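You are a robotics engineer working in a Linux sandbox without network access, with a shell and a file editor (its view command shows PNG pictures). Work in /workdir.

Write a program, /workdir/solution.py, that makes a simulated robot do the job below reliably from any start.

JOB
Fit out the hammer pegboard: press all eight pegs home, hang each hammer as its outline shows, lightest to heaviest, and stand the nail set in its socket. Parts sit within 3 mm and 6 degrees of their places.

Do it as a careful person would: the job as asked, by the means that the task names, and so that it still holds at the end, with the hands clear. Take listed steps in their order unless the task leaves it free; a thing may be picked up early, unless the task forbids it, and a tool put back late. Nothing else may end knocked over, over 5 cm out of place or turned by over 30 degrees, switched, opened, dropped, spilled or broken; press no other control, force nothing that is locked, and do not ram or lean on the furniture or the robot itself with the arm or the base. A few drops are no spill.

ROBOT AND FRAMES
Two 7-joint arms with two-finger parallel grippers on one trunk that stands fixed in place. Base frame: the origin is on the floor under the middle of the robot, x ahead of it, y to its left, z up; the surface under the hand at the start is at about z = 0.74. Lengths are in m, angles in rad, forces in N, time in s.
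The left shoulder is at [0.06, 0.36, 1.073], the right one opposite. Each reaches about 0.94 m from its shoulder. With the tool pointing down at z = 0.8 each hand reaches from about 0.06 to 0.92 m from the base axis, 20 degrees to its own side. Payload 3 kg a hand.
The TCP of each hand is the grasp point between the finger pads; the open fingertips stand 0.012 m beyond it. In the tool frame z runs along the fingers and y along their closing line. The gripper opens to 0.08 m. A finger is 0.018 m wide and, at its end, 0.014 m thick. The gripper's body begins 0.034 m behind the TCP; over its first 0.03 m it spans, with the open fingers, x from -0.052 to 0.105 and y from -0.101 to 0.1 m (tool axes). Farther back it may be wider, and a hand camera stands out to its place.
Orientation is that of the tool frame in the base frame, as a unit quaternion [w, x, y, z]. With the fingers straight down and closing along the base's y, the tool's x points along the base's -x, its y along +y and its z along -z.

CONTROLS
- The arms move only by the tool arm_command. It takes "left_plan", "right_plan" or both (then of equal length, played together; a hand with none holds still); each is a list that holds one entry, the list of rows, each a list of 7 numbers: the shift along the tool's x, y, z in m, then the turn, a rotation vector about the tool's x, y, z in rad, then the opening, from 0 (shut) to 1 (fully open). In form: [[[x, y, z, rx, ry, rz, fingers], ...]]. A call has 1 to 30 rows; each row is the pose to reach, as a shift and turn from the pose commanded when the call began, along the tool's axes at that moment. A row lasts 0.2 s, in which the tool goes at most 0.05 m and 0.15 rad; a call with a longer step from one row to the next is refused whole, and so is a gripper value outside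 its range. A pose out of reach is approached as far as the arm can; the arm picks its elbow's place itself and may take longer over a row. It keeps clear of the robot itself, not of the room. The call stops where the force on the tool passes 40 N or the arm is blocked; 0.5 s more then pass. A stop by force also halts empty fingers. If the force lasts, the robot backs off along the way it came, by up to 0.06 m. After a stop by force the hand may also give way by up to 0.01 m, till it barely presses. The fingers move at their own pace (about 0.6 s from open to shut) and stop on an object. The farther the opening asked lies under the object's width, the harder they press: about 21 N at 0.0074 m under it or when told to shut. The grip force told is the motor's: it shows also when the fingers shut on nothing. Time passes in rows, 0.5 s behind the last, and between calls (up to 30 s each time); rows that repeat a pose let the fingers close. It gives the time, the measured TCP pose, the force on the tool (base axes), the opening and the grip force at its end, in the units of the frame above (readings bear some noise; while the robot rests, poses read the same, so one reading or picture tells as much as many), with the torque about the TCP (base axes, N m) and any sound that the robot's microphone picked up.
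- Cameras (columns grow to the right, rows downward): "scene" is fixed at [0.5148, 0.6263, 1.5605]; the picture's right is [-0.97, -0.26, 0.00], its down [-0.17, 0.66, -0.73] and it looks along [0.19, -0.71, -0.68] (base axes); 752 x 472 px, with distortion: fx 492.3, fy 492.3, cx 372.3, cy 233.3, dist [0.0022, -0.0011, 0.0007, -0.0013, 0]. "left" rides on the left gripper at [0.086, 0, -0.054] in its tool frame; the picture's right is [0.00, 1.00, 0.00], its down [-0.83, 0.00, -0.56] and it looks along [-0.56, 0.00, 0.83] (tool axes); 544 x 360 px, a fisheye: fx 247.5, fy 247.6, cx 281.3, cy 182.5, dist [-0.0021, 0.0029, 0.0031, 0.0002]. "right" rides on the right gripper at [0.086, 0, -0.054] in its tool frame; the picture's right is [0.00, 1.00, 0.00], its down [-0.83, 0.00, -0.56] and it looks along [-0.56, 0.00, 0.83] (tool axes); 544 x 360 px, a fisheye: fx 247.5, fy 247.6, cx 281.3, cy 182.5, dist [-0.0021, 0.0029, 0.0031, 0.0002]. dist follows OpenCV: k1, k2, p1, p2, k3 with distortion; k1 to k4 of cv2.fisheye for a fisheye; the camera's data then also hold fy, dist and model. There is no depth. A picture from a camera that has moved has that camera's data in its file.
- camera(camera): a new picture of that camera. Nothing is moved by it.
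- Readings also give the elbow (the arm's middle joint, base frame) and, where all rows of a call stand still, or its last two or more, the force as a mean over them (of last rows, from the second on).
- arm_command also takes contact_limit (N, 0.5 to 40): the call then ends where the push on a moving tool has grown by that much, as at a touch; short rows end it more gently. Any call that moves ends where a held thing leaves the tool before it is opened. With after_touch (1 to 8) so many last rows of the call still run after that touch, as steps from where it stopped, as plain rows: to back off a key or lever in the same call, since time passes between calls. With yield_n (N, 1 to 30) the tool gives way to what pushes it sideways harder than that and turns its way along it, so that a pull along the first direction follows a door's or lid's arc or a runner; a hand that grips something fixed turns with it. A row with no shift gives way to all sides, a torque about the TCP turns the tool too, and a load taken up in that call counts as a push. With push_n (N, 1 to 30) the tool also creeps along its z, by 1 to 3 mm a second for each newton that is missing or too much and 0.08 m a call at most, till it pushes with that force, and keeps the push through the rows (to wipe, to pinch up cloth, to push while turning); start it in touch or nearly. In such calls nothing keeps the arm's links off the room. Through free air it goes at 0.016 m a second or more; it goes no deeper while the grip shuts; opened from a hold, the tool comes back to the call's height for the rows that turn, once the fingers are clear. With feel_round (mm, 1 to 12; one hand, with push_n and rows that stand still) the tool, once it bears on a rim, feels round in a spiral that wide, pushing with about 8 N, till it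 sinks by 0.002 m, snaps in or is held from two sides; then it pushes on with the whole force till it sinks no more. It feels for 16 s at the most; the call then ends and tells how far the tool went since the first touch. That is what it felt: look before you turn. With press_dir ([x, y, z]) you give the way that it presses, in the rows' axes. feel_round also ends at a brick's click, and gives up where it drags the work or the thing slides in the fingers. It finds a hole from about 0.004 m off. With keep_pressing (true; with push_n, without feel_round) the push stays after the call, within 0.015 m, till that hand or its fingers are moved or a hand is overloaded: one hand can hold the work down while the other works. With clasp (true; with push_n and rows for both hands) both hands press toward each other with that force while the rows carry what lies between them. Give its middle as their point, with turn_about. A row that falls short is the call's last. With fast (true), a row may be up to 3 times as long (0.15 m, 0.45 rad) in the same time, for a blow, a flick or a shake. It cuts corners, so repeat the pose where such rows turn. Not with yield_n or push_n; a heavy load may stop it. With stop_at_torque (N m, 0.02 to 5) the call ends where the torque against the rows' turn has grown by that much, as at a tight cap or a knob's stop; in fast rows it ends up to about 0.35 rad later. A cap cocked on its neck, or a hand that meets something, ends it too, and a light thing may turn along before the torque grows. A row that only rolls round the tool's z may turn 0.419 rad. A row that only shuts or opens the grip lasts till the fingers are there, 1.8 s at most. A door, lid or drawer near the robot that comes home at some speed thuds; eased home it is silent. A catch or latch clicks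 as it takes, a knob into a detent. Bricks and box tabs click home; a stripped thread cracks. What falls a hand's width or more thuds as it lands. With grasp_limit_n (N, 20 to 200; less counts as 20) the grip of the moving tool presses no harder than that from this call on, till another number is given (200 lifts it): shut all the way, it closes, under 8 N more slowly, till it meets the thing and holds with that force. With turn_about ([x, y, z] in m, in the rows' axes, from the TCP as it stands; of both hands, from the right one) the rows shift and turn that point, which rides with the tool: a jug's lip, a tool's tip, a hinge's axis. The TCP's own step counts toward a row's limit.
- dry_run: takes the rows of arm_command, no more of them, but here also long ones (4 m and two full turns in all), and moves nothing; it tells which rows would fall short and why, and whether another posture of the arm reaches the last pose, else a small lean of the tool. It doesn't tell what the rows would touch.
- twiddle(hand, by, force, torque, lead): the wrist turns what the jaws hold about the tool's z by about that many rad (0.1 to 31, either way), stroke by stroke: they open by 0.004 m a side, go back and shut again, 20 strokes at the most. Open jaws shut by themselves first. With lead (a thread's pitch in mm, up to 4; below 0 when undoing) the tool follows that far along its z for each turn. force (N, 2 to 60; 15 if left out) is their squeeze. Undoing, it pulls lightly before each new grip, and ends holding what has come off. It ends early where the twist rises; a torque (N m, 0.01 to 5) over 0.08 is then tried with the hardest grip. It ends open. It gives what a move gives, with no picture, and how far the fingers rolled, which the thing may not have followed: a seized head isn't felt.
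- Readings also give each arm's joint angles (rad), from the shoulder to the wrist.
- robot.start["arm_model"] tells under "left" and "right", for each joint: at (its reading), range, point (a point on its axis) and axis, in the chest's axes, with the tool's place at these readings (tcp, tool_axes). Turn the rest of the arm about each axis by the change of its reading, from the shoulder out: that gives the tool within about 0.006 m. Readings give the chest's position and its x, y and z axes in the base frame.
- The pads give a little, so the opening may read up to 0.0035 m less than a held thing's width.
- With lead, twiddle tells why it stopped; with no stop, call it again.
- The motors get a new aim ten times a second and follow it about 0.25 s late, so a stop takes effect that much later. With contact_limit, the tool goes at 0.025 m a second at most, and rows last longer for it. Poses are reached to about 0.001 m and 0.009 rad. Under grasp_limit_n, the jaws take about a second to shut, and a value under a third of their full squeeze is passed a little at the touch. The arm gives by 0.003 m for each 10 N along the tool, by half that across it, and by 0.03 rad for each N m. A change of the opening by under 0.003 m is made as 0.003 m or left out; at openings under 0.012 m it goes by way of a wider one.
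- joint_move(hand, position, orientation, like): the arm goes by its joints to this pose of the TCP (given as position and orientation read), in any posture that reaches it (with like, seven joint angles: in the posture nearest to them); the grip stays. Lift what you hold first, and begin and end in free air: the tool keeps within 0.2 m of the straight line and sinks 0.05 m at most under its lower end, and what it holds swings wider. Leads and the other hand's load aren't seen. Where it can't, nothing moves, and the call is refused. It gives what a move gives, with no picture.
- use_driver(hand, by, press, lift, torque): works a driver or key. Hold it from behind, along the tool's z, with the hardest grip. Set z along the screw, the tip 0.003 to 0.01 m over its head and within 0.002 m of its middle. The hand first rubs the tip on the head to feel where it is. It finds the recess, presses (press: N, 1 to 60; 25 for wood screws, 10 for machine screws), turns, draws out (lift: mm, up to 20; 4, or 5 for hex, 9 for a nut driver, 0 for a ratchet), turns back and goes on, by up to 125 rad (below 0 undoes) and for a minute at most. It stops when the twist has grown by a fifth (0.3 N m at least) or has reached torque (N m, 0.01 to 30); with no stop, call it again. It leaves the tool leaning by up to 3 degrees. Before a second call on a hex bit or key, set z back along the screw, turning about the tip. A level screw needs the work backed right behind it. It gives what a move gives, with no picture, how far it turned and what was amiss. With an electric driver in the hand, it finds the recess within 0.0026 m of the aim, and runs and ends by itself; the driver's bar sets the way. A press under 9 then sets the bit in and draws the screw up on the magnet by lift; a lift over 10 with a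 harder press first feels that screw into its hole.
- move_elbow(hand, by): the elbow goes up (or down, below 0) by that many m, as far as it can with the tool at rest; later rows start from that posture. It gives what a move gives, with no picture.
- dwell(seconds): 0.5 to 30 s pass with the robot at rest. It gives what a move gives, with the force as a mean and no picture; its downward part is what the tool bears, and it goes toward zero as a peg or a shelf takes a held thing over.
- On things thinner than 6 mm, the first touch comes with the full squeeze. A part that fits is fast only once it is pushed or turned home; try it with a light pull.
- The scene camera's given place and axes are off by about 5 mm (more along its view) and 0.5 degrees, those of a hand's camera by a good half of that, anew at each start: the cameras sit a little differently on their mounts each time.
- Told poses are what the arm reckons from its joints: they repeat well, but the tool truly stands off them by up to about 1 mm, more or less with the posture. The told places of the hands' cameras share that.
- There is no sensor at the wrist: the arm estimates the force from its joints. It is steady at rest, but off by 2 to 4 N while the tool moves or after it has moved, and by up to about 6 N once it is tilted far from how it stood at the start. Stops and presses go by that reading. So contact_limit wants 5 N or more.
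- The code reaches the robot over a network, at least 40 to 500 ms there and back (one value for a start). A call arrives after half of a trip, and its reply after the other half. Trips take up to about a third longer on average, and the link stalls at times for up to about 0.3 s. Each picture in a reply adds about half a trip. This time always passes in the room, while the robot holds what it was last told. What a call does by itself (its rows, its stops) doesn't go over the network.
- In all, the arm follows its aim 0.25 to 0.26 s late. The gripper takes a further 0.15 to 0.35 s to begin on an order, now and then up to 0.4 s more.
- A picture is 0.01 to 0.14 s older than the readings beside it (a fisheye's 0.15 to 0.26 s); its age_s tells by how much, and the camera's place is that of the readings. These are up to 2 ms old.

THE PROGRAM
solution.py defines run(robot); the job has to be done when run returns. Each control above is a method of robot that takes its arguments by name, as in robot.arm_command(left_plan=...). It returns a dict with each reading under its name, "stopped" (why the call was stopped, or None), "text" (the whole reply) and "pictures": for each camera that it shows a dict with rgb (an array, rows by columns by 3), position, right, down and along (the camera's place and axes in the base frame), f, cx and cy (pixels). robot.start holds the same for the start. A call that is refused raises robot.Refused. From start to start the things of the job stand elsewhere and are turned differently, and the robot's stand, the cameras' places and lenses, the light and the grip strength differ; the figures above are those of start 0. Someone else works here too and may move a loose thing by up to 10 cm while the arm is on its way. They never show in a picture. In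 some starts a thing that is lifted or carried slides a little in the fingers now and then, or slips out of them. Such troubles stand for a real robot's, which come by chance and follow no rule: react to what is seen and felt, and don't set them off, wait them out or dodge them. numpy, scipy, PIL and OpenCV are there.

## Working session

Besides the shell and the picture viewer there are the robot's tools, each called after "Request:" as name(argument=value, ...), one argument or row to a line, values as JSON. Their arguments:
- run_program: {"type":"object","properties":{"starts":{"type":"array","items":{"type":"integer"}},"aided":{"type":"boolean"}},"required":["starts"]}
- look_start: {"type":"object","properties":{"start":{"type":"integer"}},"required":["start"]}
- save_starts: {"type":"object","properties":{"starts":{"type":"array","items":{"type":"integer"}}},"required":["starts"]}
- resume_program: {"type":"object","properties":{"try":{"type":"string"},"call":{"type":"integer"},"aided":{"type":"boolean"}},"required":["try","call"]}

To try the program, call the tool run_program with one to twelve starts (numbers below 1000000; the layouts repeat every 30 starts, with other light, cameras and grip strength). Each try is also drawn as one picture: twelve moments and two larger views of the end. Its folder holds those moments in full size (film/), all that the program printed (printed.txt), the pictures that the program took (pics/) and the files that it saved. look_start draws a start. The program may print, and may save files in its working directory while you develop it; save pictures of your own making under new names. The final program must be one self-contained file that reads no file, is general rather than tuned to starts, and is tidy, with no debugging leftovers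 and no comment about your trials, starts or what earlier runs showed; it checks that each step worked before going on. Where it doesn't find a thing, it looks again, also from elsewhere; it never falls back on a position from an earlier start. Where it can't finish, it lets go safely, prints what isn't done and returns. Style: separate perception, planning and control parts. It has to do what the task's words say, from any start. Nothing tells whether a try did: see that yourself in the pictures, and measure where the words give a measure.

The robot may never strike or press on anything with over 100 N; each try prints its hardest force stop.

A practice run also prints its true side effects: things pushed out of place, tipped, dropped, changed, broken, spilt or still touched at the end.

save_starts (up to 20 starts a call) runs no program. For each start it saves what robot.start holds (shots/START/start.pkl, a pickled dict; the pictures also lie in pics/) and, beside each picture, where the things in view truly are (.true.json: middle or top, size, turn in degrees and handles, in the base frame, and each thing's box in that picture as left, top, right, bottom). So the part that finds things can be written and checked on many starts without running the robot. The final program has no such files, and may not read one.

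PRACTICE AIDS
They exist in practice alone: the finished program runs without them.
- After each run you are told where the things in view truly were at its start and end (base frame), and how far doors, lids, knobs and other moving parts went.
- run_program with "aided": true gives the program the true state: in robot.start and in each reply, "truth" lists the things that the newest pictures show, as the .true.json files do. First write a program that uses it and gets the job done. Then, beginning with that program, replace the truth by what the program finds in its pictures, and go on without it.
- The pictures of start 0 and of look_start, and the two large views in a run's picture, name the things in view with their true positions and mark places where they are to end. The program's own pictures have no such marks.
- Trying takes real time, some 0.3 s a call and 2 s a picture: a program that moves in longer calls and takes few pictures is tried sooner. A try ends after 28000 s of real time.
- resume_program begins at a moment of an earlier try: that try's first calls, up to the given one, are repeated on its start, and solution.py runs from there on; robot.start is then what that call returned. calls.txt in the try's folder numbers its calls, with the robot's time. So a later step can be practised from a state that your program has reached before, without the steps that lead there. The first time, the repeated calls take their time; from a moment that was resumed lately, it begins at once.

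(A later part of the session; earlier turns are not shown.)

View /workdir/view/a.png

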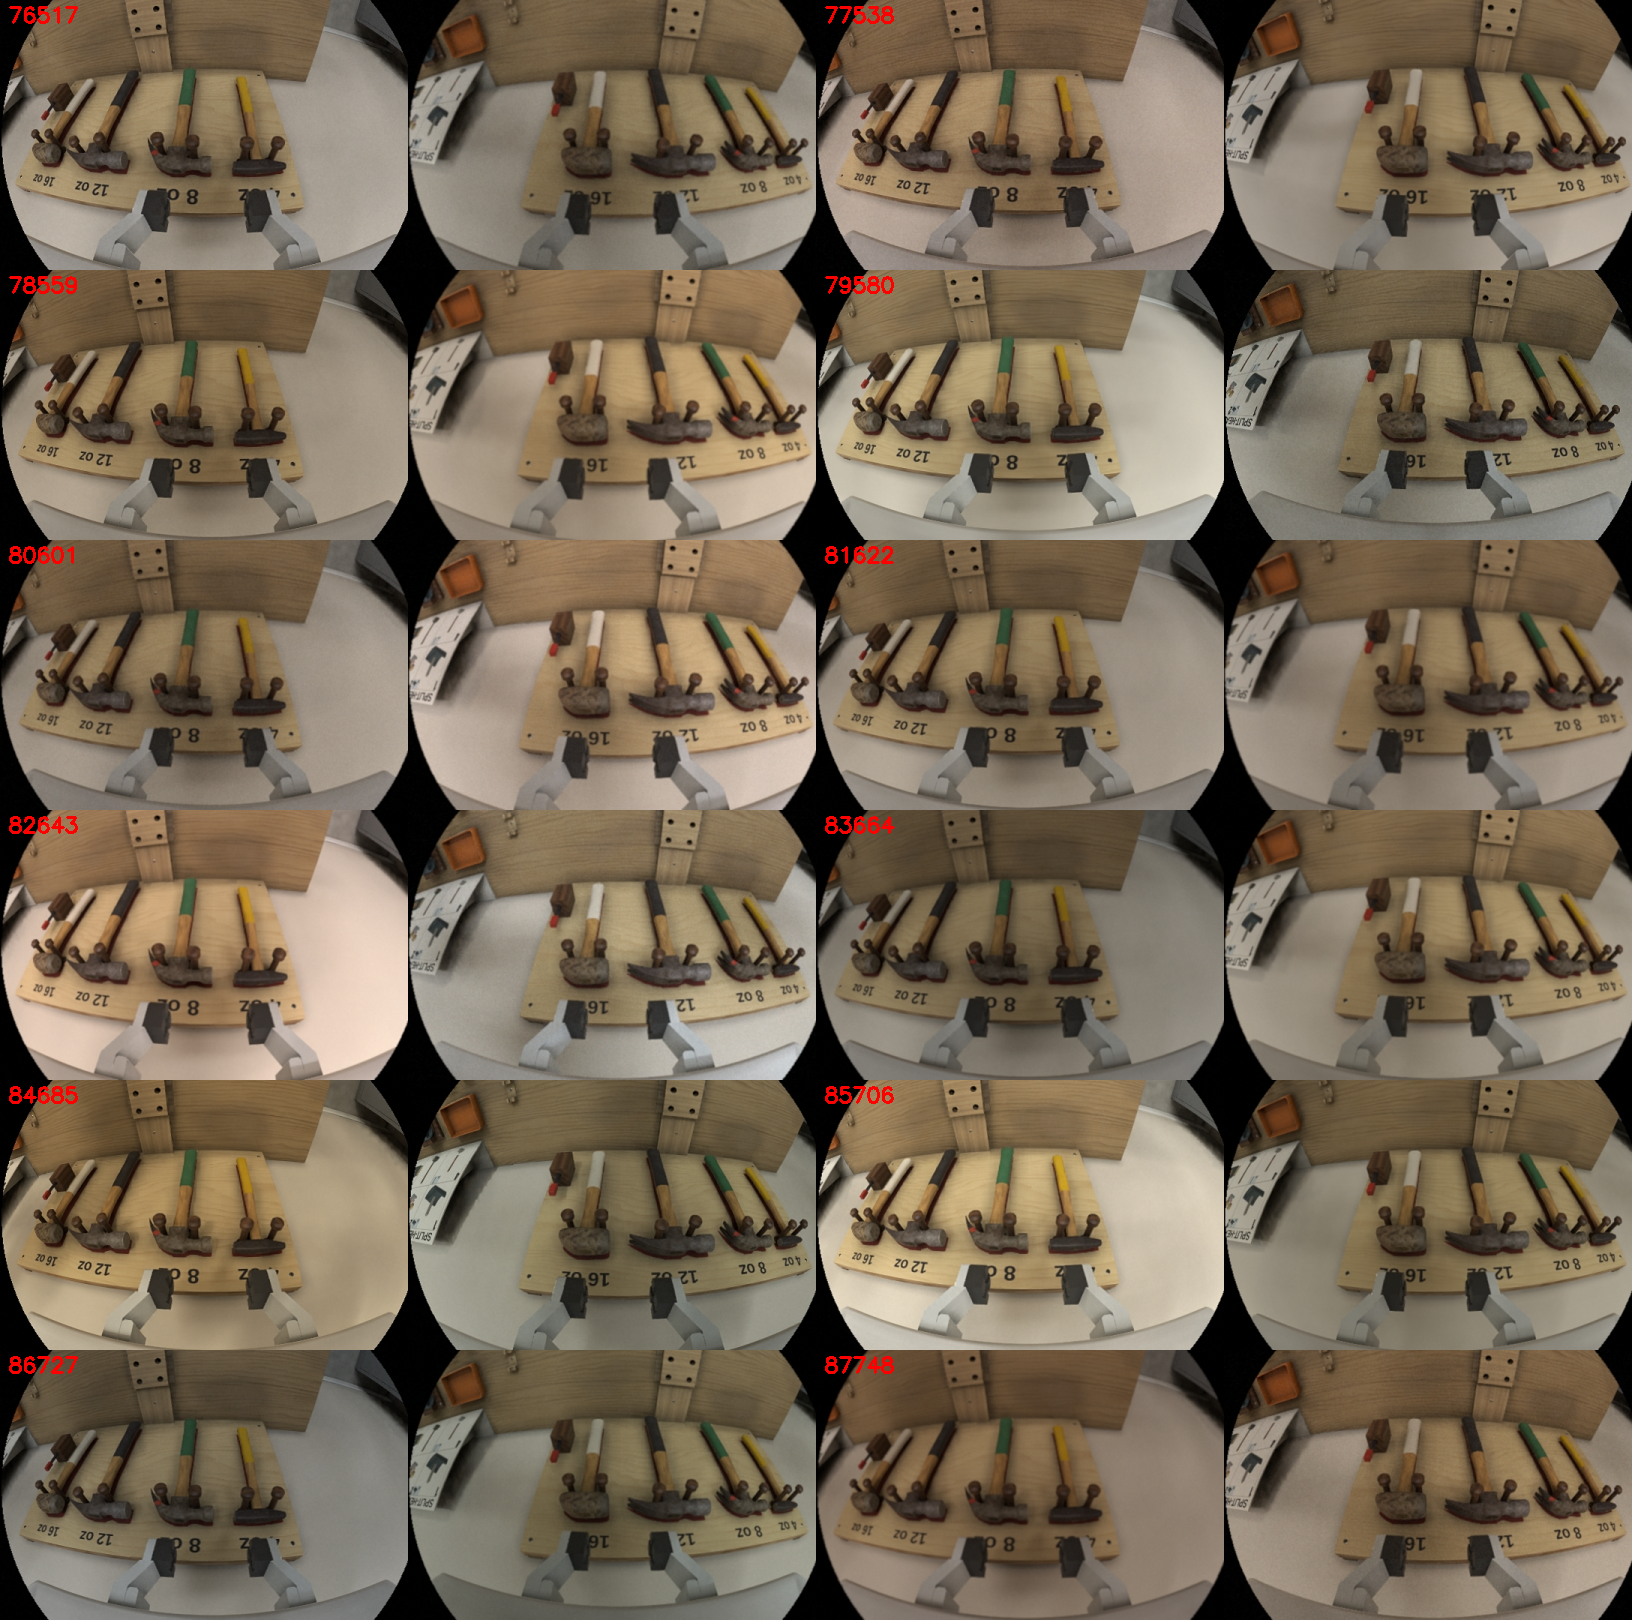

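Request:
run_program(
  starts=[88769,89790,90811,91832,92853,93874,94895,95916,96937],
)

```text
start 88769: the program ran to its end; ended at 849 s after 412 calls; force stops 0; side effects: none; picture: runs/041_start88769/film.png
truly, at the start (base frame, m): yellow tack hammer middle [0.692, -0.161, 0.748], turned -81.0 degrees; green curved claw hammer middle [0.657, -0.299, 0.751], turned -90.0 degrees; black straight claw hammer middle [0.685, 0.259, 0.752], turned -91.0 degrees; white cross peen hammer middle [0.703, 0.107, 0.753], turned -96.0 degrees; nail set middle [0.684, -0.384, 0.756], turned -90.0 degrees; hammer peg middle [0.622, 0.009, 0.782], turned -90.0 degrees; hammer peg middle [0.622, -0.039, 0.782], turned -90.0 degrees; hammer peg middle [0.664, 0.009, 0.782], turned -90.0 degrees; hammer peg middle [0.664, -0.039, 0.782], turned -90.0 degrees; hammer peg middle [0.706, 0.009, 0.782], turned -90.0 degrees; hammer peg middle [0.706, -0.039, 0.782], turned -90.0 degrees; hammer peg middle [0.748, 0.009, 0.782], turned -90.0 degrees; hammer peg middle [0.748, -0.039, 0.782], turned -90.0 degrees
truly, at the end (base frame, m): yellow tack hammer middle [0.856, 0.188, 0.917], turned -90.0 degrees; green curved claw hammer middle [0.854, 0.071, 0.904], turned -91.0 degrees; black straight claw hammer middle [0.853, -0.071, 0.901], turned -90.0 degrees; white cross peen hammer middle [0.851, -0.195, 0.909], turned -89.0 degrees; nail set middle [0.839, -0.259, 0.877], turned -89.0 degrees; hammer peg middle [0.848, 0.164, 1.008], turned 90.0 degrees; hammer peg middle [0.848, 0.206, 1.008], turned -90.0 degrees; hammer peg middle [0.848, 0.095, 1.006], turned 90.0 degrees; hammer peg middle [0.848, 0.049, 1.001], turned 89.0 degrees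; hammer peg middle [0.848, -0.044, 1.0], turned 89.0 degrees; hammer peg middle [0.848, -0.093, 1.007], turned 49.0 degrees; hammer peg middle [0.848, -0.215, 0.991], turned -88.0 degrees; hammer peg middle [0.848, -0.169, 0.991], turned -90.0 degrees
Done: the pegs, the hammers and the nail set are home.

start 89790: the program ran to its end; ended at 955 s after 444 calls; force stops 0; side effects: none; picture: runs/041_start89790/film.png
truly, at the start (base frame, m): yellow tack hammer middle [0.656, -0.193, 0.748], turned -102.0 degrees; green curved claw hammer middle [0.729, -0.333, 0.751], turned -87.0 degrees; black straight claw hammer middle [0.695, 0.205, 0.752], turned -90.0 degrees; white cross peen hammer middle [0.75, 0.038, 0.753], turned -85.0 degrees; nail set middle [0.684, -0.434, 0.756], turned -90.0 degrees; hammer peg middle [0.622, -0.041, 0.782], turned -90.0 degrees; hammer peg middle [0.622, -0.089, 0.782], turned -90.0 degrees; hammer peg middle [0.664, -0.041, 0.782], turned -90.0 degrees; hammer peg middle [0.664, -0.089, 0.782], turned -90.0 degrees; hammer peg middle [0.706, -0.041, 0.782], turned -90.0 degrees; hammer peg middle [0.706, -0.089, 0.782], turned -90.0 degrees; hammer peg middle [0.748, -0.041, 0.782], turned -90.0 degrees; hammer peg middle [0.748, -0.089, 0.782], turned -90.0 degrees
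truly, at the end (base frame, m): yellow tack hammer middle [0.855, 0.139, 0.917], turned -90.0 degrees; green curved claw hammer middle [0.853, 0.021, 0.905], turned -91.0 degrees; black straight claw hammer middle [0.853, -0.121, 0.901], turned -90.0 degrees; white cross peen hammer middle [0.85, -0.245, 0.909], turned -90.0 degrees; nail set middle [0.839, -0.308, 0.877], turned -89.0 degrees; hammer peg middle [0.848, 0.156, 1.008], turned 90.0 degrees; hammer peg middle [0.848, 0.114, 1.008], turned 77.0 degrees; hammer peg middle [0.848, 0.045, 1.006], turned 89.0 degrees; hammer peg middle [0.848, -0.001, 1.001], turned 90.0 degrees; hammer peg middle [0.848, -0.094, 1.001], turned 88.0 degrees; hammer peg middle [0.848, -0.142, 1.007], turned 91.0 degrees; hammer peg middle [0.848, -0.265, 0.991], turned -88.0 degrees; hammer peg middle [0.848, -0.219, 0.991], turned -90.0 degrees
Done: the pegs, the hammers and the nail set are home.

start 90811: the program ran to its end; ended at 856 s after 424 calls; force stops 0; side effects: none; picture: runs/041_start90811/film.png
truly, at the start (base frame, m): yellow tack hammer middle [0.663, -0.177, 0.748], turned -100.0 degrees; green curved claw hammer middle [0.706, -0.318, 0.751], turned -96.0 degrees; black straight claw hammer middle [0.675, 0.218, 0.752], turned -79.0 degrees; white cross peen hammer middle [0.705, 0.043, 0.753], turned -102.0 degrees; nail set middle [0.684, -0.434, 0.756], turned -90.0 degrees; hammer peg middle [0.622, -0.041, 0.782], turned -90.0 degrees; hammer peg middle [0.622, -0.089, 0.782], turned -90.0 degrees; hammer peg middle [0.664, -0.041, 0.782], turned -90.0 degrees; hammer peg middle [0.664, -0.089, 0.782], turned -90.0 degrees; hammer peg middle [0.706, -0.041,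 0.782], turned -90.0 degrees; hammer peg middle [0.706, -0.089, 0.782], turned -90.0 degrees; hammer peg middle [0.748, -0.041, 0.782], turned -90.0 degrees; hammer peg middle [0.748, -0.089, 0.782], turned -90.0 degrees
truly, at the end (base frame, m): yellow tack hammer middle [0.855, 0.137, 0.917], turned -90.0 degrees; green curved claw hammer middle [0.852, 0.021, 0.905], turned -90.0 degrees; black straight claw hammer middle [0.853, -0.121, 0.901], turned -90.0 degrees; white cross peen hammer middle [0.851, -0.244, 0.909], turned -90.0 degrees; nail set middle [0.839, -0.31, 0.877], turned -90.0 degrees; hammer peg middle [0.848, 0.114, 1.008], turned 108.0 degrees; hammer peg middle [0.848, 0.156, 1.008], turned -90.0 degrees; hammer peg middle [0.848, 0.045, 1.006], turned 90.0 degrees; hammer peg middle [0.848, -0.002, 1.001], turned 90.0 degrees; hammer peg middle [0.848, -0.094, 1.001], turned 88.0 degrees; hammer peg middle [0.848, -0.142, 1.007], turned 91.0 degrees; hammer peg middle [0.848, -0.265, 0.991], turned -88.0 degrees; hammer peg middle [0.848, -0.219, 0.991], turned -90.0 degrees
Done: the pegs, the hammers and the nail set are home.

start 91832: the program ran to its end; ended at 764 s after 407 calls; force stops 0; side effects: none; picture: runs/041_start91832/film.png
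truly, at the start (base frame, m): yellow tack hammer middle [0.679, -0.157, 0.748], turned -93.0 degrees; green curved claw hammer middle [0.727, -0.294, 0.751], turned -87.0 degrees; black straight claw hammer middle [0.682, 0.272, 0.752], turned -79.0 degrees; white cross peen hammer middle [0.704, 0.111, 0.753], turned -86.0 degrees; nail set middle [0.684, -0.384, 0.756], turned -90.0 degrees; hammer peg middle [0.622, 0.009, 0.782], turned -90.0 degrees; hammer peg middle [0.622, -0.039, 0.782], turned -90.0 degrees; hammer peg middle [0.664, 0.009, 0.782], turned -90.0 degrees; hammer peg middle [0.664, -0.039, 0.782], turned -90.0 degrees; hammer peg middle [0.706, 0.009, 0.782], turned -90.0 degrees; hammer peg middle [0.706, -0.039, 0.782], turned -90.0 degrees; hammer peg middle [0.748, 0.009, 0.782], turned -90.0 degrees; hammer peg middle [0.748, -0.039, 0.782], turned -90.0 degrees
truly, at the end (base frame, m): yellow tack hammer middle [0.856, 0.189, 0.917], turned -90.0 degrees; green curved claw hammer middle [0.855, 0.071, 0.904], turned -90.0 degrees; black straight claw hammer middle [0.853, -0.071, 0.901], turned -90.0 degrees; white cross peen hammer middle [0.851, -0.194, 0.909], turned -90.0 degrees; nail set middle [0.839, -0.259, 0.877], turned -89.0 degrees; hammer peg middle [0.848, 0.164, 1.008], turned 89.0 degrees; hammer peg middle [0.848, 0.206, 1.008], turned -90.0 degrees; hammer peg middle [0.848, 0.095, 1.005], turned 90.0 degrees; hammer peg middle [0.848, 0.049, 1.001], turned 88.0 degrees; hammer peg middle [0.848, -0.044, 1.0], turned 90.0 degrees; hammer peg middle [0.848, -0.093, 1.007], turned 43.0 degrees; hammer peg middle [0.848, -0.215, 0.991], turned -88.0 degrees; hammer peg middle [0.848, -0.169, 0.991], turned -90.0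 degrees
Done: the pegs, the hammers and the nail set are home.

start 92853: the program ran to its end; ended at 860 s after 406 calls; force stops 0; side effects: none; picture: runs/041_start92853/film.png
truly, at the start (base frame, m): yellow tack hammer middle [0.665, -0.128, 0.748], turned -97.0 degrees; green curved claw hammer middle [0.704, -0.27, 0.751], turned -94.0 degrees; black straight claw hammer middle [0.674, 0.234, 0.752], turned -94.0 degrees; white cross peen hammer middle [0.655, 0.098, 0.753], turned -88.0 degrees; nail set middle [0.684, -0.384, 0.756], turned -90.0 degrees; hammer peg middle [0.622, 0.009, 0.782], turned -90.0 degrees; hammer peg middle [0.622, -0.039, 0.782], turned -90.0 degrees; hammer peg middle [0.664, 0.009, 0.782], turned -90.0 degrees; hammer peg middle [0.664, -0.039, 0.782], turned -90.0 degrees; hammer peg middle [0.706, 0.009, 0.782], turned -90.0 degrees; hammer peg middle [0.706, -0.039, 0.782], turned -90.0 degrees; hammer peg middle [0.748, 0.009, 0.782], turned -90.0 degrees; hammer peg middle [0.748, -0.039, 0.782], turned -90.0 degrees
truly, at the end (base frame, m): yellow tack hammer middle [0.856, 0.188, 0.917], turned -89.0 degrees; green curved claw hammer middle [0.853, 0.071, 0.904], turned -90.0 degrees; black straight claw hammer middle [0.853, -0.071, 0.9], turned -89.0 degrees; white cross peen hammer middle [0.851, -0.195, 0.909], turned -89.0 degrees; nail set middle [0.84, -0.258, 0.877], turned -90.0 degrees; hammer peg middle [0.848, 0.164, 1.008], turned 90.0 degrees; hammer peg middle [0.848, 0.206, 1.008], turned -90.0 degrees; hammer peg middle [0.848, 0.095, 1.005], turned 90.0 degrees; hammer peg middle [0.848, 0.049, 1.001], turned 89.0 degrees; hammer peg middle [0.848, -0.044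, 1.0], turned 90.0 degrees; hammer peg middle [0.848, -0.093, 1.007], turned -14.0 degrees; hammer peg middle [0.848, -0.215, 0.991], turned -88.0 degrees; hammer peg middle [0.848, -0.169, 0.991], turned -90.0 degrees
Done: the pegs, the hammers and the nail set are home.

start 93874: the program ran to its end; ended at 771 s after 421 calls; force stops 0; side effects: none; picture: runs/041_start93874/film.png
truly, at the start (base frame, m): yellow tack hammer middle [0.662, -0.077, 0.748], turned -100.0 degrees; green curved claw hammer middle [0.703, -0.244, 0.751], turned -86.0 degrees; black straight claw hammer middle [0.679, 0.333, 0.752], turned -91.0 degrees; white cross peen hammer middle [0.744, 0.167, 0.753], turned -100.0 degrees; nail set middle [0.684, -0.334, 0.756], turned -90.0 degrees; hammer peg middle [0.622, 0.059, 0.782], turned -90.0 degrees; hammer peg middle [0.622, 0.011, 0.782], turned -90.0 degrees; hammer peg middle [0.664, 0.059, 0.782], turned -90.0 degrees; hammer peg middle [0.664, 0.011, 0.782], turned -90.0 degrees; hammer peg middle [0.706, 0.059, 0.782], turned -90.0 degrees; hammer peg middle [0.706, 0.011, 0.782], turned -90.0 degrees; hammer peg middle [0.748, 0.059, 0.782], turned -90.0 degrees; hammer peg middle [0.748, 0.011, 0.782], turned -90.0 degrees
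truly, at the end (base frame, m): yellow tack hammer middle [0.856, 0.238, 0.917], turned -90.0 degrees; green curved claw hammer middle [0.853, 0.121, 0.905], turned -91.0 degrees; black straight claw hammer middle [0.853, -0.021, 0.901], turned -90.0 degrees; white cross peen hammer middle [0.851, -0.144, 0.909], turned -90.0 degrees; nail set middle [0.839, -0.209, 0.877], turned -90.0 degrees; hammer peg middle [0.848, -0.165, 0.991], turned -90.0 degrees; hammer peg middle [0.848, -0.119, 0.991], turned 92.0 degrees; hammer peg middle [0.848, 0.007, 1.001], turned 91.0 degrees; hammer peg middle [0.848, -0.042, 1.007], turned 90.0 degrees; hammer peg middle [0.848, 0.145, 1.006], turned 89.0 degrees; hammer peg middle [0.848, 0.099, 1.002], turned 89.0 degrees; hammer peg middle [0.848, 0.256, 1.008], turned -94.0 degrees; hammer peg middle [0.848, 0.214, 1.008], turned 90.0 degrees
Done: the pegs, the hammers and the nail set are home.

start 94895: the program ran to its end; ended at 950 s after 426 calls; force stops 0; side effects: none; picture: runs/041_start94895/film.png
truly, at the start (base frame, m): yellow tack hammer middle [0.704, -0.148, 0.748], turned -97.0 degrees; green curved claw hammer middle [0.717, -0.276, 0.751], turned -94.0 degrees; black straight claw hammer middle [0.668, 0.284, 0.752], turned -84.0 degrees; white cross peen hammer middle [0.703, 0.137, 0.753], turned -98.0 degrees; nail set middle [0.684, -0.384, 0.756], turned -90.0 degrees; hammer peg middle [0.622, 0.009, 0.782], turned -90.0 degrees; hammer peg middle [0.622, -0.039, 0.782], turned -90.0 degrees; hammer peg middle [0.664, 0.009, 0.782], turned -90.0 degrees; hammer peg middle [0.664, -0.039, 0.782], turned -90.0 degrees; hammer peg middle [0.706, 0.009, 0.782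], turned -90.0 degrees; hammer peg middle [0.706, -0.039, 0.782], turned -90.0 degrees; hammer peg middle [0.748, 0.009, 0.782], turned -90.0 degrees; hammer peg middle [0.748, -0.039, 0.782], turned -90.0 degrees
truly, at the end (base frame, m): yellow tack hammer middle [0.855, 0.19, 0.917], turned -90.0 degrees; green curved claw hammer middle [0.854, 0.072, 0.904], turned -91.0 degrees; black straight claw hammer middle [0.854, -0.071, 0.9], turned -90.0 degrees; white cross peen hammer middle [0.85, -0.194, 0.909], turned -90.0 degrees; nail set middle [0.841, -0.258, 0.877], turned -90.0 degrees; hammer peg middle [0.848, 0.164, 1.008], turned 90.0 degrees; hammer peg middle [0.848, 0.206, 1.008], turned -90.0 degrees; hammer peg middle [0.848, 0.095, 1.006], turned 90.0 degrees; hammer peg middle [0.848, 0.049, 1.001], turned 89.0 degrees; hammer peg middle [0.848, -0.044, 1.001], turned 90.0 degrees; hammer peg middle [0.848, -0.093, 1.007], turned 11.0 degrees; hammer peg middle [0.848, -0.215, 0.991], turned -88.0 degrees; hammer peg middle [0.848, -0.169, 0.991], turned -90.0 degrees
Done: the pegs, the hammers and the nail set are home.

start 95916: the program ran to its end; ended at 749 s after 394 calls; force stops 0; side effects: none; picture: runs/041_start95916/film.png
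truly, at the start (base frame, m): yellow tack hammer middle [0.701, -0.135, 0.748], turned -96.0 degrees; green curved claw hammer middle [0.679, -0.31, 0.751], turned -88.0 degrees; black straight claw hammer middle [0.691, 0.288, 0.752], turned -84.0 degrees; white cross peen hammer middle [0.709, 0.111, 0.753], turned -100.0 degrees; nail set middle [0.684, -0.384, 0.756], turned -90.0 degrees; hammer peg middle [0.622, 0.009, 0.782], turned -90.0 degrees; hammer peg middle [0.622, -0.039, 0.782], turned -90.0 degrees; hammer peg middle [0.664, 0.009, 0.782], turned -90.0 degrees; hammer peg middle [0.664, -0.039, 0.782], turned -90.0 degrees; hammer peg middle [0.706, 0.009, 0.782], turned -90.0 degrees; hammer peg middle [0.706, -0.039, 0.782], turned -90.0 degrees; hammer peg middle [0.748, 0.009, 0.782], turned -90.0 degrees; hammer peg middle [0.748, -0.039, 0.782], turned -90.0 degrees
truly, at the end (base frame, m): yellow tack hammer middle [0.856, 0.189, 0.917], turned -90.0 degrees; green curved claw hammer middle [0.854, 0.071, 0.905], turned -90.0 degrees; black straight claw hammer middle [0.854, -0.072, 0.9], turned -89.0 degrees; white cross peen hammer middle [0.851, -0.194, 0.909], turned -89.0 degrees; nail set middle [0.839, -0.259, 0.877], turned -90.0 degrees; hammer peg middle [0.848, 0.164, 1.008], turned 90.0 degrees; hammer peg middle [0.848, 0.206, 1.008], turned -90.0 degrees; hammer peg middle [0.848, 0.095, 1.006], turned 90.0 degrees; hammer peg middle [0.848, 0.048, 1.001], turned 89.0 degrees; hammer peg middle [0.848, -0.044, 1.0], turned 90.0 degrees; hammer peg middle [0.848, -0.093, 1.007], turned 40.0 degrees; hammer peg middle [0.848, -0.215, 0.991], turned -88.0 degrees; hammer peg middle [0.848, -0.169, 0.991], turned -90.0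 degrees
Done: the pegs, the hammers and the nail set are home.

start 96937: the program ran to its end; ended at 960 s after 408 calls; force stops 0; side effects: none; picture: runs/041_start96937/film.png
truly, at the start (base frame, m): yellow tack hammer middle [0.671, -0.143, 0.748], turned -85.0 degrees; green curved claw hammer middle [0.697, -0.284, 0.751], turned -80.0 degrees; black straight claw hammer middle [0.71, 0.289, 0.752], turned -83.0 degrees; white cross peen hammer middle [0.693, 0.098, 0.753], turned -101.0 degrees; nail set middle [0.684, -0.384, 0.756], turned -90.0 degrees; hammer peg middle [0.622, 0.009, 0.782], turned -90.0 degrees; hammer peg middle [0.622, -0.039, 0.782], turned -90.0 degrees; hammer peg middle [0.664, 0.009, 0.782], turned -90.0 degrees; hammer peg middle [0.664, -0.039, 0.782], turned -90.0 degrees; hammer peg middle [0.706, 0.009, 0.782], turned -90.0 degrees; hammer peg middle [0.706, -0.039, 0.782], turned -90.0 degrees; hammer peg middle [0.748, 0.009, 0.782], turned -90.0 degrees; hammer peg middle [0.748, -0.039, 0.782], turned -90.0 degrees
truly, at the end (base frame, m): yellow tack hammer middle [0.856, 0.188, 0.917], turned -90.0 degrees; green curved claw hammer middle [0.854, 0.072, 0.904], turned -90.0 degrees; black straight claw hammer middle [0.853, -0.072, 0.9], turned -89.0 degrees; white cross peen hammer middle [0.85, -0.195, 0.909], turned -89.0 degrees; nail set middle [0.839, -0.259, 0.877], turned -89.0 degrees; hammer peg middle [0.848, 0.164, 1.008], turned 90.0 degrees; hammer peg middle [0.848, 0.206, 1.008], turned -90.0 degrees; hammer peg middle [0.848, 0.095, 1.006], turned 90.0 degrees; hammer peg middle [0.848, 0.049, 1.001], turned 88.0 degrees; hammer peg middle [0.848, -0.044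, 1.0], turned 89.0 degrees; hammer peg middle [0.848, -0.093, 1.007], turned 0.0 degrees; hammer peg middle [0.848, -0.215, 0.991], turned -88.0 degrees; hammer peg middle [0.848, -0.169, 0.991], turned -90.0 degrees
8 oz curved claw hammer: it doesn't sit right
Done: the pegs, the hammers and the nail set are home.
```

Request:
run_program(
  starts=[97958,98979,100000,101021,102042,103063,104084,105105,106126],
)

```text
start 97958: the program ran to its end; ended at 751 s after 393 calls; force stops 0; side effects: none; picture: runs/042_start97958/film.png
truly, at the start (base frame, m): yellow tack hammer middle [0.664, -0.158, 0.748], turned -80.0 degrees; green curved claw hammer middle [0.717, -0.298, 0.751], turned -97.0 degrees; black straight claw hammer middle [0.714, 0.261, 0.752], turned -90.0 degrees; white cross peen hammer middle [0.658, 0.111, 0.753], turned -92.0 degrees; nail set middle [0.684, -0.384, 0.756], turned -90.0 degrees; hammer peg middle [0.622, 0.009, 0.782], turned -90.0 degrees; hammer peg middle [0.622, -0.039, 0.782], turned -90.0 degrees; hammer peg middle [0.664, 0.009, 0.782], turned -90.0 degrees; hammer peg middle [0.664, -0.039, 0.782], turned -90.0 degrees; hammer peg middle [0.706, 0.009, 0.782], turned -90.0 degrees; hammer peg middle [0.706, -0.039, 0.782], turned -90.0 degrees; hammer peg middle [0.748, 0.009, 0.782], turned -90.0 degrees; hammer peg middle [0.748, -0.039, 0.782], turned -90.0 degrees
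truly, at the end (base frame, m): yellow tack hammer middle [0.856, 0.188, 0.917], turned -90.0 degrees; green curved claw hammer middle [0.854, 0.071, 0.904], turned -90.0 degrees; black straight claw hammer middle [0.854, -0.071, 0.901], turned -90.0 degrees; white cross peen hammer middle [0.851, -0.194, 0.909], turned -89.0 degrees; nail set middle [0.84, -0.258, 0.877], turned -90.0 degrees; hammer peg middle [0.848, 0.164, 1.008], turned 90.0 degrees; hammer peg middle [0.848, 0.206, 1.008], turned -90.0 degrees; hammer peg middle [0.848, 0.095, 1.005], turned 90.0 degrees; hammer peg middle [0.848, 0.049, 1.001], turned 89.0 degrees; hammer peg middle [0.848, -0.044, 1.001], turned 90.0 degrees; hammer peg middle [0.848, -0.093, 1.007], turned -67.0 degrees; hammer peg middle [0.848, -0.215, 0.991], turned -88.0 degrees; hammer peg middle [0.848, -0.169, 0.991], turned -90.0 degrees
Done: the pegs, the hammers and the nail set are home.

start 98979: the program ran to its end; ended at 773 s after 416 calls; force stops 0; side effects: none; picture: runs/042_start98979/film.png
truly, at the start (base frame, m): yellow tack hammer middle [0.71, -0.177, 0.748], turned -85.0 degrees; green curved claw hammer middle [0.688, -0.299, 0.751], turned -92.0 degrees; black straight claw hammer middle [0.693, 0.226, 0.752], turned -89.0 degrees; white cross peen hammer middle [0.714, 0.094, 0.753], turned -82.0 degrees; nail set middle [0.684, -0.384, 0.756], turned -90.0 degrees; hammer peg middle [0.622, 0.009, 0.782], turned -90.0 degrees; hammer peg middle [0.622, -0.039, 0.782], turned -90.0 degrees; hammer peg middle [0.664, 0.009, 0.782], turned -90.0 degrees; hammer peg middle [0.664, -0.039, 0.782], turned -90.0 degrees; hammer peg middle [0.706, 0.009, 0.782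], turned -90.0 degrees; hammer peg middle [0.706, -0.039, 0.782], turned -90.0 degrees; hammer peg middle [0.748, 0.009, 0.782], turned -90.0 degrees; hammer peg middle [0.748, -0.039, 0.782], turned -90.0 degrees
truly, at the end (base frame, m): yellow tack hammer middle [0.855, 0.189, 0.917], turned -90.0 degrees; green curved claw hammer middle [0.854, 0.071, 0.905], turned -90.0 degrees; black straight claw hammer middle [0.854, -0.071, 0.9], turned -89.0 degrees; white cross peen hammer middle [0.851, -0.195, 0.909], turned -90.0 degrees; nail set middle [0.84, -0.258, 0.877], turned -89.0 degrees; hammer peg middle [0.848, 0.164, 1.008], turned 90.0 degrees; hammer peg middle [0.848, 0.206, 1.008], turned -90.0 degrees; hammer peg middle [0.848, 0.095, 1.006], turned 90.0 degrees; hammer peg middle [0.848, 0.048, 1.001], turned 90.0 degrees; hammer peg middle [0.848, -0.044, 1.0], turned 90.0 degrees; hammer peg middle [0.848, -0.093, 1.007], turned -12.0 degrees; hammer peg middle [0.848, -0.215, 0.991], turned -88.0 degrees; hammer peg middle [0.848, -0.169, 0.991], turned -90.0 degrees
Done: the pegs, the hammers and the nail set are home.

start 100000: the program ran to its end; ended at 829 s after 437 calls; force stops 0; side effects: none; picture: runs/042_start100000/film.png
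truly, at the start (base frame, m): yellow tack hammer middle [0.724, -0.162, 0.748], turned -92.0 degrees; green curved claw hammer middle [0.705, -0.301, 0.751], turned -86.0 degrees; black straight claw hammer middle [0.693, 0.279, 0.752], turned -94.0 degrees; white cross peen hammer middle [0.666, 0.112, 0.753], turned -81.0 degrees; nail set middle [0.684, -0.384, 0.756], turned -90.0 degrees; hammer peg middle [0.622, 0.009, 0.782], turned -90.0 degrees; hammer peg middle [0.622, -0.039, 0.782], turned -90.0 degrees; hammer peg middle [0.664, 0.009, 0.782], turned -90.0 degrees; hammer peg middle [0.664, -0.039, 0.782], turned -90.0 degrees; hammer peg middle [0.706, 0.009, 0.782], turned -90.0 degrees; hammer peg middle [0.706, -0.039, 0.782], turned -90.0 degrees; hammer peg middle [0.748, 0.009, 0.782], turned -90.0 degrees; hammer peg middle [0.748, -0.039, 0.782], turned -90.0 degrees
truly, at the end (base frame, m): yellow tack hammer middle [0.856, 0.189, 0.917], turned -90.0 degrees; green curved claw hammer middle [0.853, 0.071, 0.905], turned -91.0 degrees; black straight claw hammer middle [0.853, -0.072, 0.9], turned -90.0 degrees; white cross peen hammer middle [0.851, -0.194, 0.909], turned -89.0 degrees; nail set middle [0.839, -0.26, 0.877], turned -89.0 degrees; hammer peg middle [0.848, 0.164, 1.008], turned 90.0 degrees; hammer peg middle [0.848, 0.206, 1.008], turned -90.0 degrees; hammer peg middle [0.848, 0.095, 1.006], turned 90.0 degrees; hammer peg middle [0.848, 0.048, 1.001], turned 89.0 degrees; hammer peg middle [0.848, -0.044, 1.0], turned 89.0 degrees; hammer peg middle [0.848, -0.093, 1.007], turned -11.0 degrees; hammer peg middle [0.848, -0.215, 0.991], turned -88.0 degrees; hammer peg middle [0.848, -0.169, 0.991], turned -90.0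 degrees
16 oz cross peen hammer: things lie otherwise than they did
Done: the pegs, the hammers and the nail set are home.

start 101021: the program ran to its end; ended at 914 s after 394 calls; force stops 0; side effects: none; picture: runs/042_start101021/film.png
truly, at the start (base frame, m): yellow tack hammer middle [0.666, -0.24, 0.748], turned -82.0 degrees; green curved claw hammer middle [0.696, -0.397, 0.751], turned -83.0 degrees; black straight claw hammer middle [0.688, 0.172, 0.752], turned -84.0 degrees; white cross peen hammer middle [0.749, 0.015, 0.753], turned -81.0 degrees; nail set middle [0.684, -0.484, 0.756], turned -90.0 degrees; hammer peg middle [0.622, -0.091, 0.782], turned -90.0 degrees; hammer peg middle [0.622, -0.139, 0.782], turned -90.0 degrees; hammer peg middle [0.664, -0.091, 0.782], turned -90.0 degrees; hammer peg middle [0.664, -0.139, 0.782], turned -90.0 degrees; hammer peg middle [0.706, -0.091, 0.782], turned -90.0 degrees; hammer peg middle [0.706, -0.139, 0.782], turned -90.0 degrees; hammer peg middle [0.748, -0.091, 0.782], turned -90.0 degrees; hammer peg middle [0.748, -0.139, 0.782], turned -90.0 degrees
truly, at the end (base frame, m): yellow tack hammer middle [0.856, 0.089, 0.917], turned -90.0 degrees; green curved claw hammer middle [0.853, -0.029, 0.905], turned -90.0 degrees; black straight claw hammer middle [0.852, -0.171, 0.9], turned -91.0 degrees; white cross peen hammer middle [0.851, -0.295, 0.909], turned -89.0 degrees; nail set middle [0.839, -0.358, 0.877], turned -90.0 degrees; hammer peg middle [0.848, -0.005, 1.006], turned 91.0 degrees; hammer peg middle [0.848, -0.051, 1.001], turned 90.0 degrees; hammer peg middle [0.848, 0.106, 1.008], turned 90.0 degrees; hammer peg middle [0.848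, 0.064, 1.008], turned -157.0 degrees; hammer peg middle [0.848, -0.192, 1.007], turned 41.0 degrees; hammer peg middle [0.848, -0.144, 1.0], turned 90.0 degrees; hammer peg middle [0.848, -0.269, 0.991], turned -90.0 degrees; hammer peg middle [0.848, -0.315, 0.991], turned -88.0 degrees
Done: the pegs, the hammers and the nail set are home.

start 102042: the program ran to its end; ended at 897 s after 432 calls; force stops 0; side effects: none; picture: runs/042_start102042/film.png
truly, at the start (base frame, m): yellow tack hammer middle [0.705, -0.185, 0.748], turned -95.0 degrees; green curved claw hammer middle [0.691, -0.331, 0.751], turned -101.0 degrees; black straight claw hammer middle [0.672, 0.223, 0.752], turned -83.0 degrees; white cross peen hammer middle [0.698, 0.059, 0.753], turned -101.0 degrees; nail set middle [0.684, -0.434, 0.756], turned -90.0 degrees; hammer peg middle [0.622, -0.041, 0.782], turned -90.0 degrees; hammer peg middle [0.622, -0.089, 0.782], turned -90.0 degrees; hammer peg middle [0.664, -0.041, 0.782], turned -90.0 degrees; hammer peg middle [0.664, -0.089, 0.782], turned -90.0 degrees; hammer peg middle [0.706, -0.041, 0.782], turned -90.0 degrees; hammer peg middle [0.706, -0.089, 0.782], turned -90.0 degrees; hammer peg middle [0.748, -0.041, 0.782], turned -90.0 degrees; hammer peg middle [0.748, -0.089, 0.782], turned -90.0 degrees
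truly, at the end (base frame, m): yellow tack hammer middle [0.857, 0.139, 0.917], turned -90.0 degrees; green curved claw hammer middle [0.853, 0.021, 0.905], turned -90.0 degrees; black straight claw hammer middle [0.852, -0.123, 0.9], turned -90.0 degrees; white cross peen hammer middle [0.851, -0.244, 0.909], turned -90.0 degrees; nail set middle [0.84, -0.308, 0.877], turned -89.0 degrees; hammer peg middle [0.848, 0.114, 1.008], turned 62.0 degrees; hammer peg middle [0.848, 0.156, 1.008], turned -90.0 degrees; hammer peg middle [0.848, 0.045, 1.006], turned 90.0 degrees; hammer peg middle [0.848, -0.002, 1.001], turned 89.0 degrees; hammer peg middle [0.848, -0.094, 1.0], turned -79.0 degrees; hammer peg middle [0.848, -0.142, 1.007], turned 90.0 degrees; hammer peg middle [0.848, -0.265, 0.991], turned -88.0 degrees; hammer peg middle [0.848, -0.219, 0.991], turned -90.0 degrees
Done: the pegs, the hammers and the nail set are home.

start 103063: the program ran to its end; ended at 858 s after 425 calls; force stops 0; side effects: none; picture: runs/042_start103063/film.png
truly, at the start (base frame, m): yellow tack hammer middle [0.652, -0.156, 0.748], turned -96.0 degrees; green curved claw hammer middle [0.695, -0.276, 0.751], turned -92.0 degrees; black straight claw hammer middle [0.718, 0.285, 0.752], turned -87.0 degrees; white cross peen hammer middle [0.684, 0.109, 0.753], turned -73.0 degrees; nail set middle [0.684, -0.384, 0.756], turned -90.0 degrees; hammer peg middle [0.622, 0.009, 0.782], turned -90.0 degrees; hammer peg middle [0.622, -0.039, 0.782], turned -90.0 degrees; hammer peg middle [0.664, 0.009, 0.782], turned -90.0 degrees; hammer peg middle [0.664, -0.039, 0.782], turned -90.0 degrees; hammer peg middle [0.706, 0.009, 0.782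], turned -90.0 degrees; hammer peg middle [0.706, -0.039, 0.782], turned -90.0 degrees; hammer peg middle [0.748, 0.009, 0.782], turned -90.0 degrees; hammer peg middle [0.748, -0.039, 0.782], turned -90.0 degrees
truly, at the end (base frame, m): yellow tack hammer middle [0.856, 0.189, 0.917], turned -90.0 degrees; green curved claw hammer middle [0.852, 0.071, 0.905], turned -91.0 degrees; black straight claw hammer middle [0.853, -0.071, 0.901], turned -90.0 degrees; white cross peen hammer middle [0.851, -0.194, 0.909], turned -90.0 degrees; nail set middle [0.84, -0.259, 0.877], turned -90.0 degrees; hammer peg middle [0.848, 0.164, 1.008], turned 90.0 degrees; hammer peg middle [0.848, 0.206, 1.008], turned -90.0 degrees; hammer peg middle [0.848, 0.095, 1.006], turned 90.0 degrees; hammer peg middle [0.848, 0.048, 1.001], turned 90.0 degrees; hammer peg middle [0.848, -0.044, 1.001], turned 89.0 degrees; hammer peg middle [0.848, -0.093, 1.007], turned -89.0 degrees; hammer peg middle [0.848, -0.215, 0.99], turned -87.0 degrees; hammer peg middle [0.848, -0.169, 0.991], turned -90.0 degrees
16 oz cross peen hammer: it met a peg on its way in
16 oz cross peen hammer: no way home in that grasp
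Done: the pegs, the hammers and the nail set are home.

start 104084: the program ran to its end; ended at 933 s after 416 calls; force stops 0; side effects: none; picture: runs/042_start104084/film.png
truly, at the start (base frame, m): yellow tack hammer middle [0.74, -0.148, 0.748], turned -90.0 degrees; green curved claw hammer middle [0.696, -0.299, 0.751], turned -84.0 degrees; black straight claw hammer middle [0.671, 0.246, 0.752], turned -91.0 degrees; white cross peen hammer middle [0.687, 0.097, 0.753], turned -99.0 degrees; nail set middle [0.684, -0.384, 0.756], turned -90.0 degrees; hammer peg middle [0.622, 0.009, 0.782], turned -90.0 degrees; hammer peg middle [0.622, -0.039, 0.782], turned -90.0 degrees; hammer peg middle [0.664, 0.009, 0.782], turned -90.0 degrees; hammer peg middle [0.664, -0.039, 0.782], turned -90.0 degrees; hammer peg middle [0.706, 0.009, 0.782], turned -90.0 degrees; hammer peg middle [0.706, -0.039, 0.782], turned -90.0 degrees; hammer peg middle [0.748, 0.009, 0.782], turned -90.0 degrees; hammer peg middle [0.748, -0.039, 0.782], turned -90.0 degrees
truly, at the end (base frame, m): yellow tack hammer middle [0.856, 0.188, 0.917], turned -90.0 degrees; green curved claw hammer middle [0.852, 0.071, 0.905], turned -91.0 degrees; black straight claw hammer middle [0.853, -0.071, 0.901], turned -90.0 degrees; white cross peen hammer middle [0.85, -0.194, 0.909], turned -89.0 degrees; nail set middle [0.839, -0.26, 0.877], turned -90.0 degrees; hammer peg middle [0.848, 0.164, 1.008], turned 90.0 degrees; hammer peg middle [0.848, 0.206, 1.008], turned -90.0 degrees; hammer peg middle [0.848, 0.095, 1.006], turned 90.0 degrees; hammer peg middle [0.848, 0.048, 1.001], turned 89.0 degrees; hammer peg middle [0.848, -0.044, 1.001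], turned 90.0 degrees; hammer peg middle [0.848, -0.093, 1.007], turned 9.0 degrees; hammer peg middle [0.848, -0.215, 0.991], turned -88.0 degrees; hammer peg middle [0.848, -0.169, 0.991], turned -90.0 degrees
Done: the pegs, the hammers and the nail set are home.

start 105105: the program ran to its end; ended at 852 s after 438 calls; force stops 0; side effects: none; picture: runs/042_start105105/film.png
truly, at the start (base frame, m): yellow tack hammer middle [0.722, -0.228, 0.748], turned -95.0 degrees; green curved claw hammer middle [0.734, -0.378, 0.751], turned -83.0 degrees; black straight claw hammer middle [0.733, 0.171, 0.752], turned -91.0 degrees; white cross peen hammer middle [0.728, 0.008, 0.753], turned -72.0 degrees; nail set middle [0.734, -0.484, 0.756], turned -90.0 degrees; hammer peg middle [0.672, -0.091, 0.782], turned -90.0 degrees; hammer peg middle [0.672, -0.139, 0.782], turned -90.0 degrees; hammer peg middle [0.714, -0.091, 0.782], turned -90.0 degrees; hammer peg middle [0.714, -0.139, 0.782], turned -90.0 degrees; hammer peg middle [0.756, -0.091, 0.782], turned -90.0 degrees; hammer peg middle [0.756, -0.139, 0.782], turned -90.0 degrees; hammer peg middle [0.798, -0.091, 0.782], turned -90.0 degrees; hammer peg middle [0.798, -0.139, 0.782], turned -90.0 degrees
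truly, at the end (base frame, m): yellow tack hammer middle [0.906, 0.088, 0.917], turned -90.0 degrees; green curved claw hammer middle [0.904, -0.029, 0.905], turned -90.0 degrees; black straight claw hammer middle [0.903, -0.171, 0.9], turned -90.0 degrees; white cross peen hammer middle [0.9, -0.294, 0.909], turned -90.0 degrees; nail set middle [0.89, -0.359, 0.877], turned -89.0 degrees; hammer peg middle [0.898, 0.106, 1.008], turned 90.0 degrees; hammer peg middle [0.898, 0.064, 1.008], turned -26.0 degrees; hammer peg middle [0.898, -0.004, 1.006], turned 88.0 degrees; hammer peg middle [0.898, -0.051, 1.001], turned -152.0 degrees; hammer peg middle [0.898, -0.192, 1.007], turned 91.0 degrees; hammer peg middle [0.898, -0.143, 1.001], turned 90.0 degrees; hammer peg middle [0.898, -0.269, 0.991], turned -90.0 degrees; hammer peg middle [0.898, -0.315, 0.991], turned -89.0 degrees
Done: the pegs, the hammers and the nail set are home.

start 106126: the program ran to its end; ended at 1150 s after 591 calls; force stops 0; side effects: none; picture: runs/042_start106126/film.png
truly, at the start (base frame, m): yellow tack hammer middle [0.758, -0.036, 0.748], turned -87.0 degrees; green curved claw hammer middle [0.753, -0.182, 0.751], turned -82.0 degrees; black straight claw hammer middle [0.744, 0.344, 0.752], turned -90.0 degrees; white cross peen hammer middle [0.731, 0.2, 0.753], turned -85.0 degrees; nail set middle [0.734, -0.284, 0.756], turned -90.0 degrees; hammer peg middle [0.672, 0.109, 0.782], turned -90.0 degrees; hammer peg middle [0.672, 0.061, 0.782], turned -90.0 degrees; hammer peg middle [0.714, 0.109, 0.782], turned -90.0 degrees; hammer peg middle [0.714, 0.061, 0.782], turned -90.0 degrees; hammer peg middle [0.756, 0.109, 0.782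], turned -90.0 degrees; hammer peg middle [0.756, 0.061, 0.782], turned -90.0 degrees; hammer peg middle [0.798, 0.109, 0.782], turned -90.0 degrees; hammer peg middle [0.798, 0.061, 0.782], turned -90.0 degrees
truly, at the end (base frame, m): yellow tack hammer middle [0.906, 0.288, 0.917], turned -90.0 degrees; green curved claw hammer middle [0.902, 0.17, 0.904], turned -91.0 degrees; black straight claw hammer middle [0.903, 0.029, 0.9], turned -90.0 degrees; white cross peen hammer middle [0.902, -0.094, 0.909], turned -90.0 degrees; nail set middle [0.889, -0.16, 0.877], turned 90.0 degrees; hammer peg middle [0.898, -0.069, 0.99], turned 94.0 degrees; hammer peg middle [0.897, -0.116, 0.99], turned 94.0 degrees; hammer peg middle [0.898, 0.056, 1.0], turned 14.0 degrees; hammer peg middle [0.898, 0.008, 1.007], turned 92.0 degrees; hammer peg middle [0.898, 0.148, 1.001], turned 90.0 degrees; hammer peg middle [0.898, 0.195, 1.005], turned -90.0 degrees; hammer peg middle [0.898, 0.264, 1.008], turned 90.0 degrees; hammer peg middle [0.898, 0.306, 1.008], turned -140.0 degrees
16 oz cross peen hammer: the board doesn't show as it should
nail set: the board doesn't show as it should
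nail set: the board doesn't show as it should
nail set: the board doesn't show as it should
nail set: it slipped out of the fingers
nail set: it slipped out of the fingers
nail set: the right hand fell short of its aim (stopped in row 1 (right hand): the held thing left the tool; the commanded pose is now the measured one)
nail set: it slipped out of the fingers
Done: the pegs, the hammers and the nail set are home.
```

```bash
cd /workdir && ls runs/042_start106126/pics | grep png | tail -32 | tr '\n' ' '; python3 - <<'EOF'
import glob,cv2,numpy as np
fs=sorted(glob.glob('/workdir/runs/042_start106126/pics/*.png'))[-30:-10]
ims=[]
for f in fs:
    im=cv2.resize(cv2.imread(f),(408,270),interpolation=cv2.INTER_AREA); cv2.putText(im,f.split('/')[-1][:-4],(8,22),0,0.6,(0,0,255),2); ims.append(im)
cv2.imwrite('/workdir/view/a.png',np.vstack([np.hstack(ims[k:k+4]) for k in range(0,20,4)]))
EOF
```

```text
349_left.png 358_left.png 364_left.png 378_left.png 386_left.png 393_left.png 401_left.png 415_right.png 428_right.png 434_right.png 442_right.png 449_right.png 464_right.png 469_right.png 474_right.png 487_left.png 496_right.png 510_right.png 516_right.png 532_left.png 539_right.png 547_right.png 561_right.png 569_right.png 582_right.png 589_right.png 597_left.png 604_right.png 622_right.png 630_right.png 638_left.png 645_right.png 
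```

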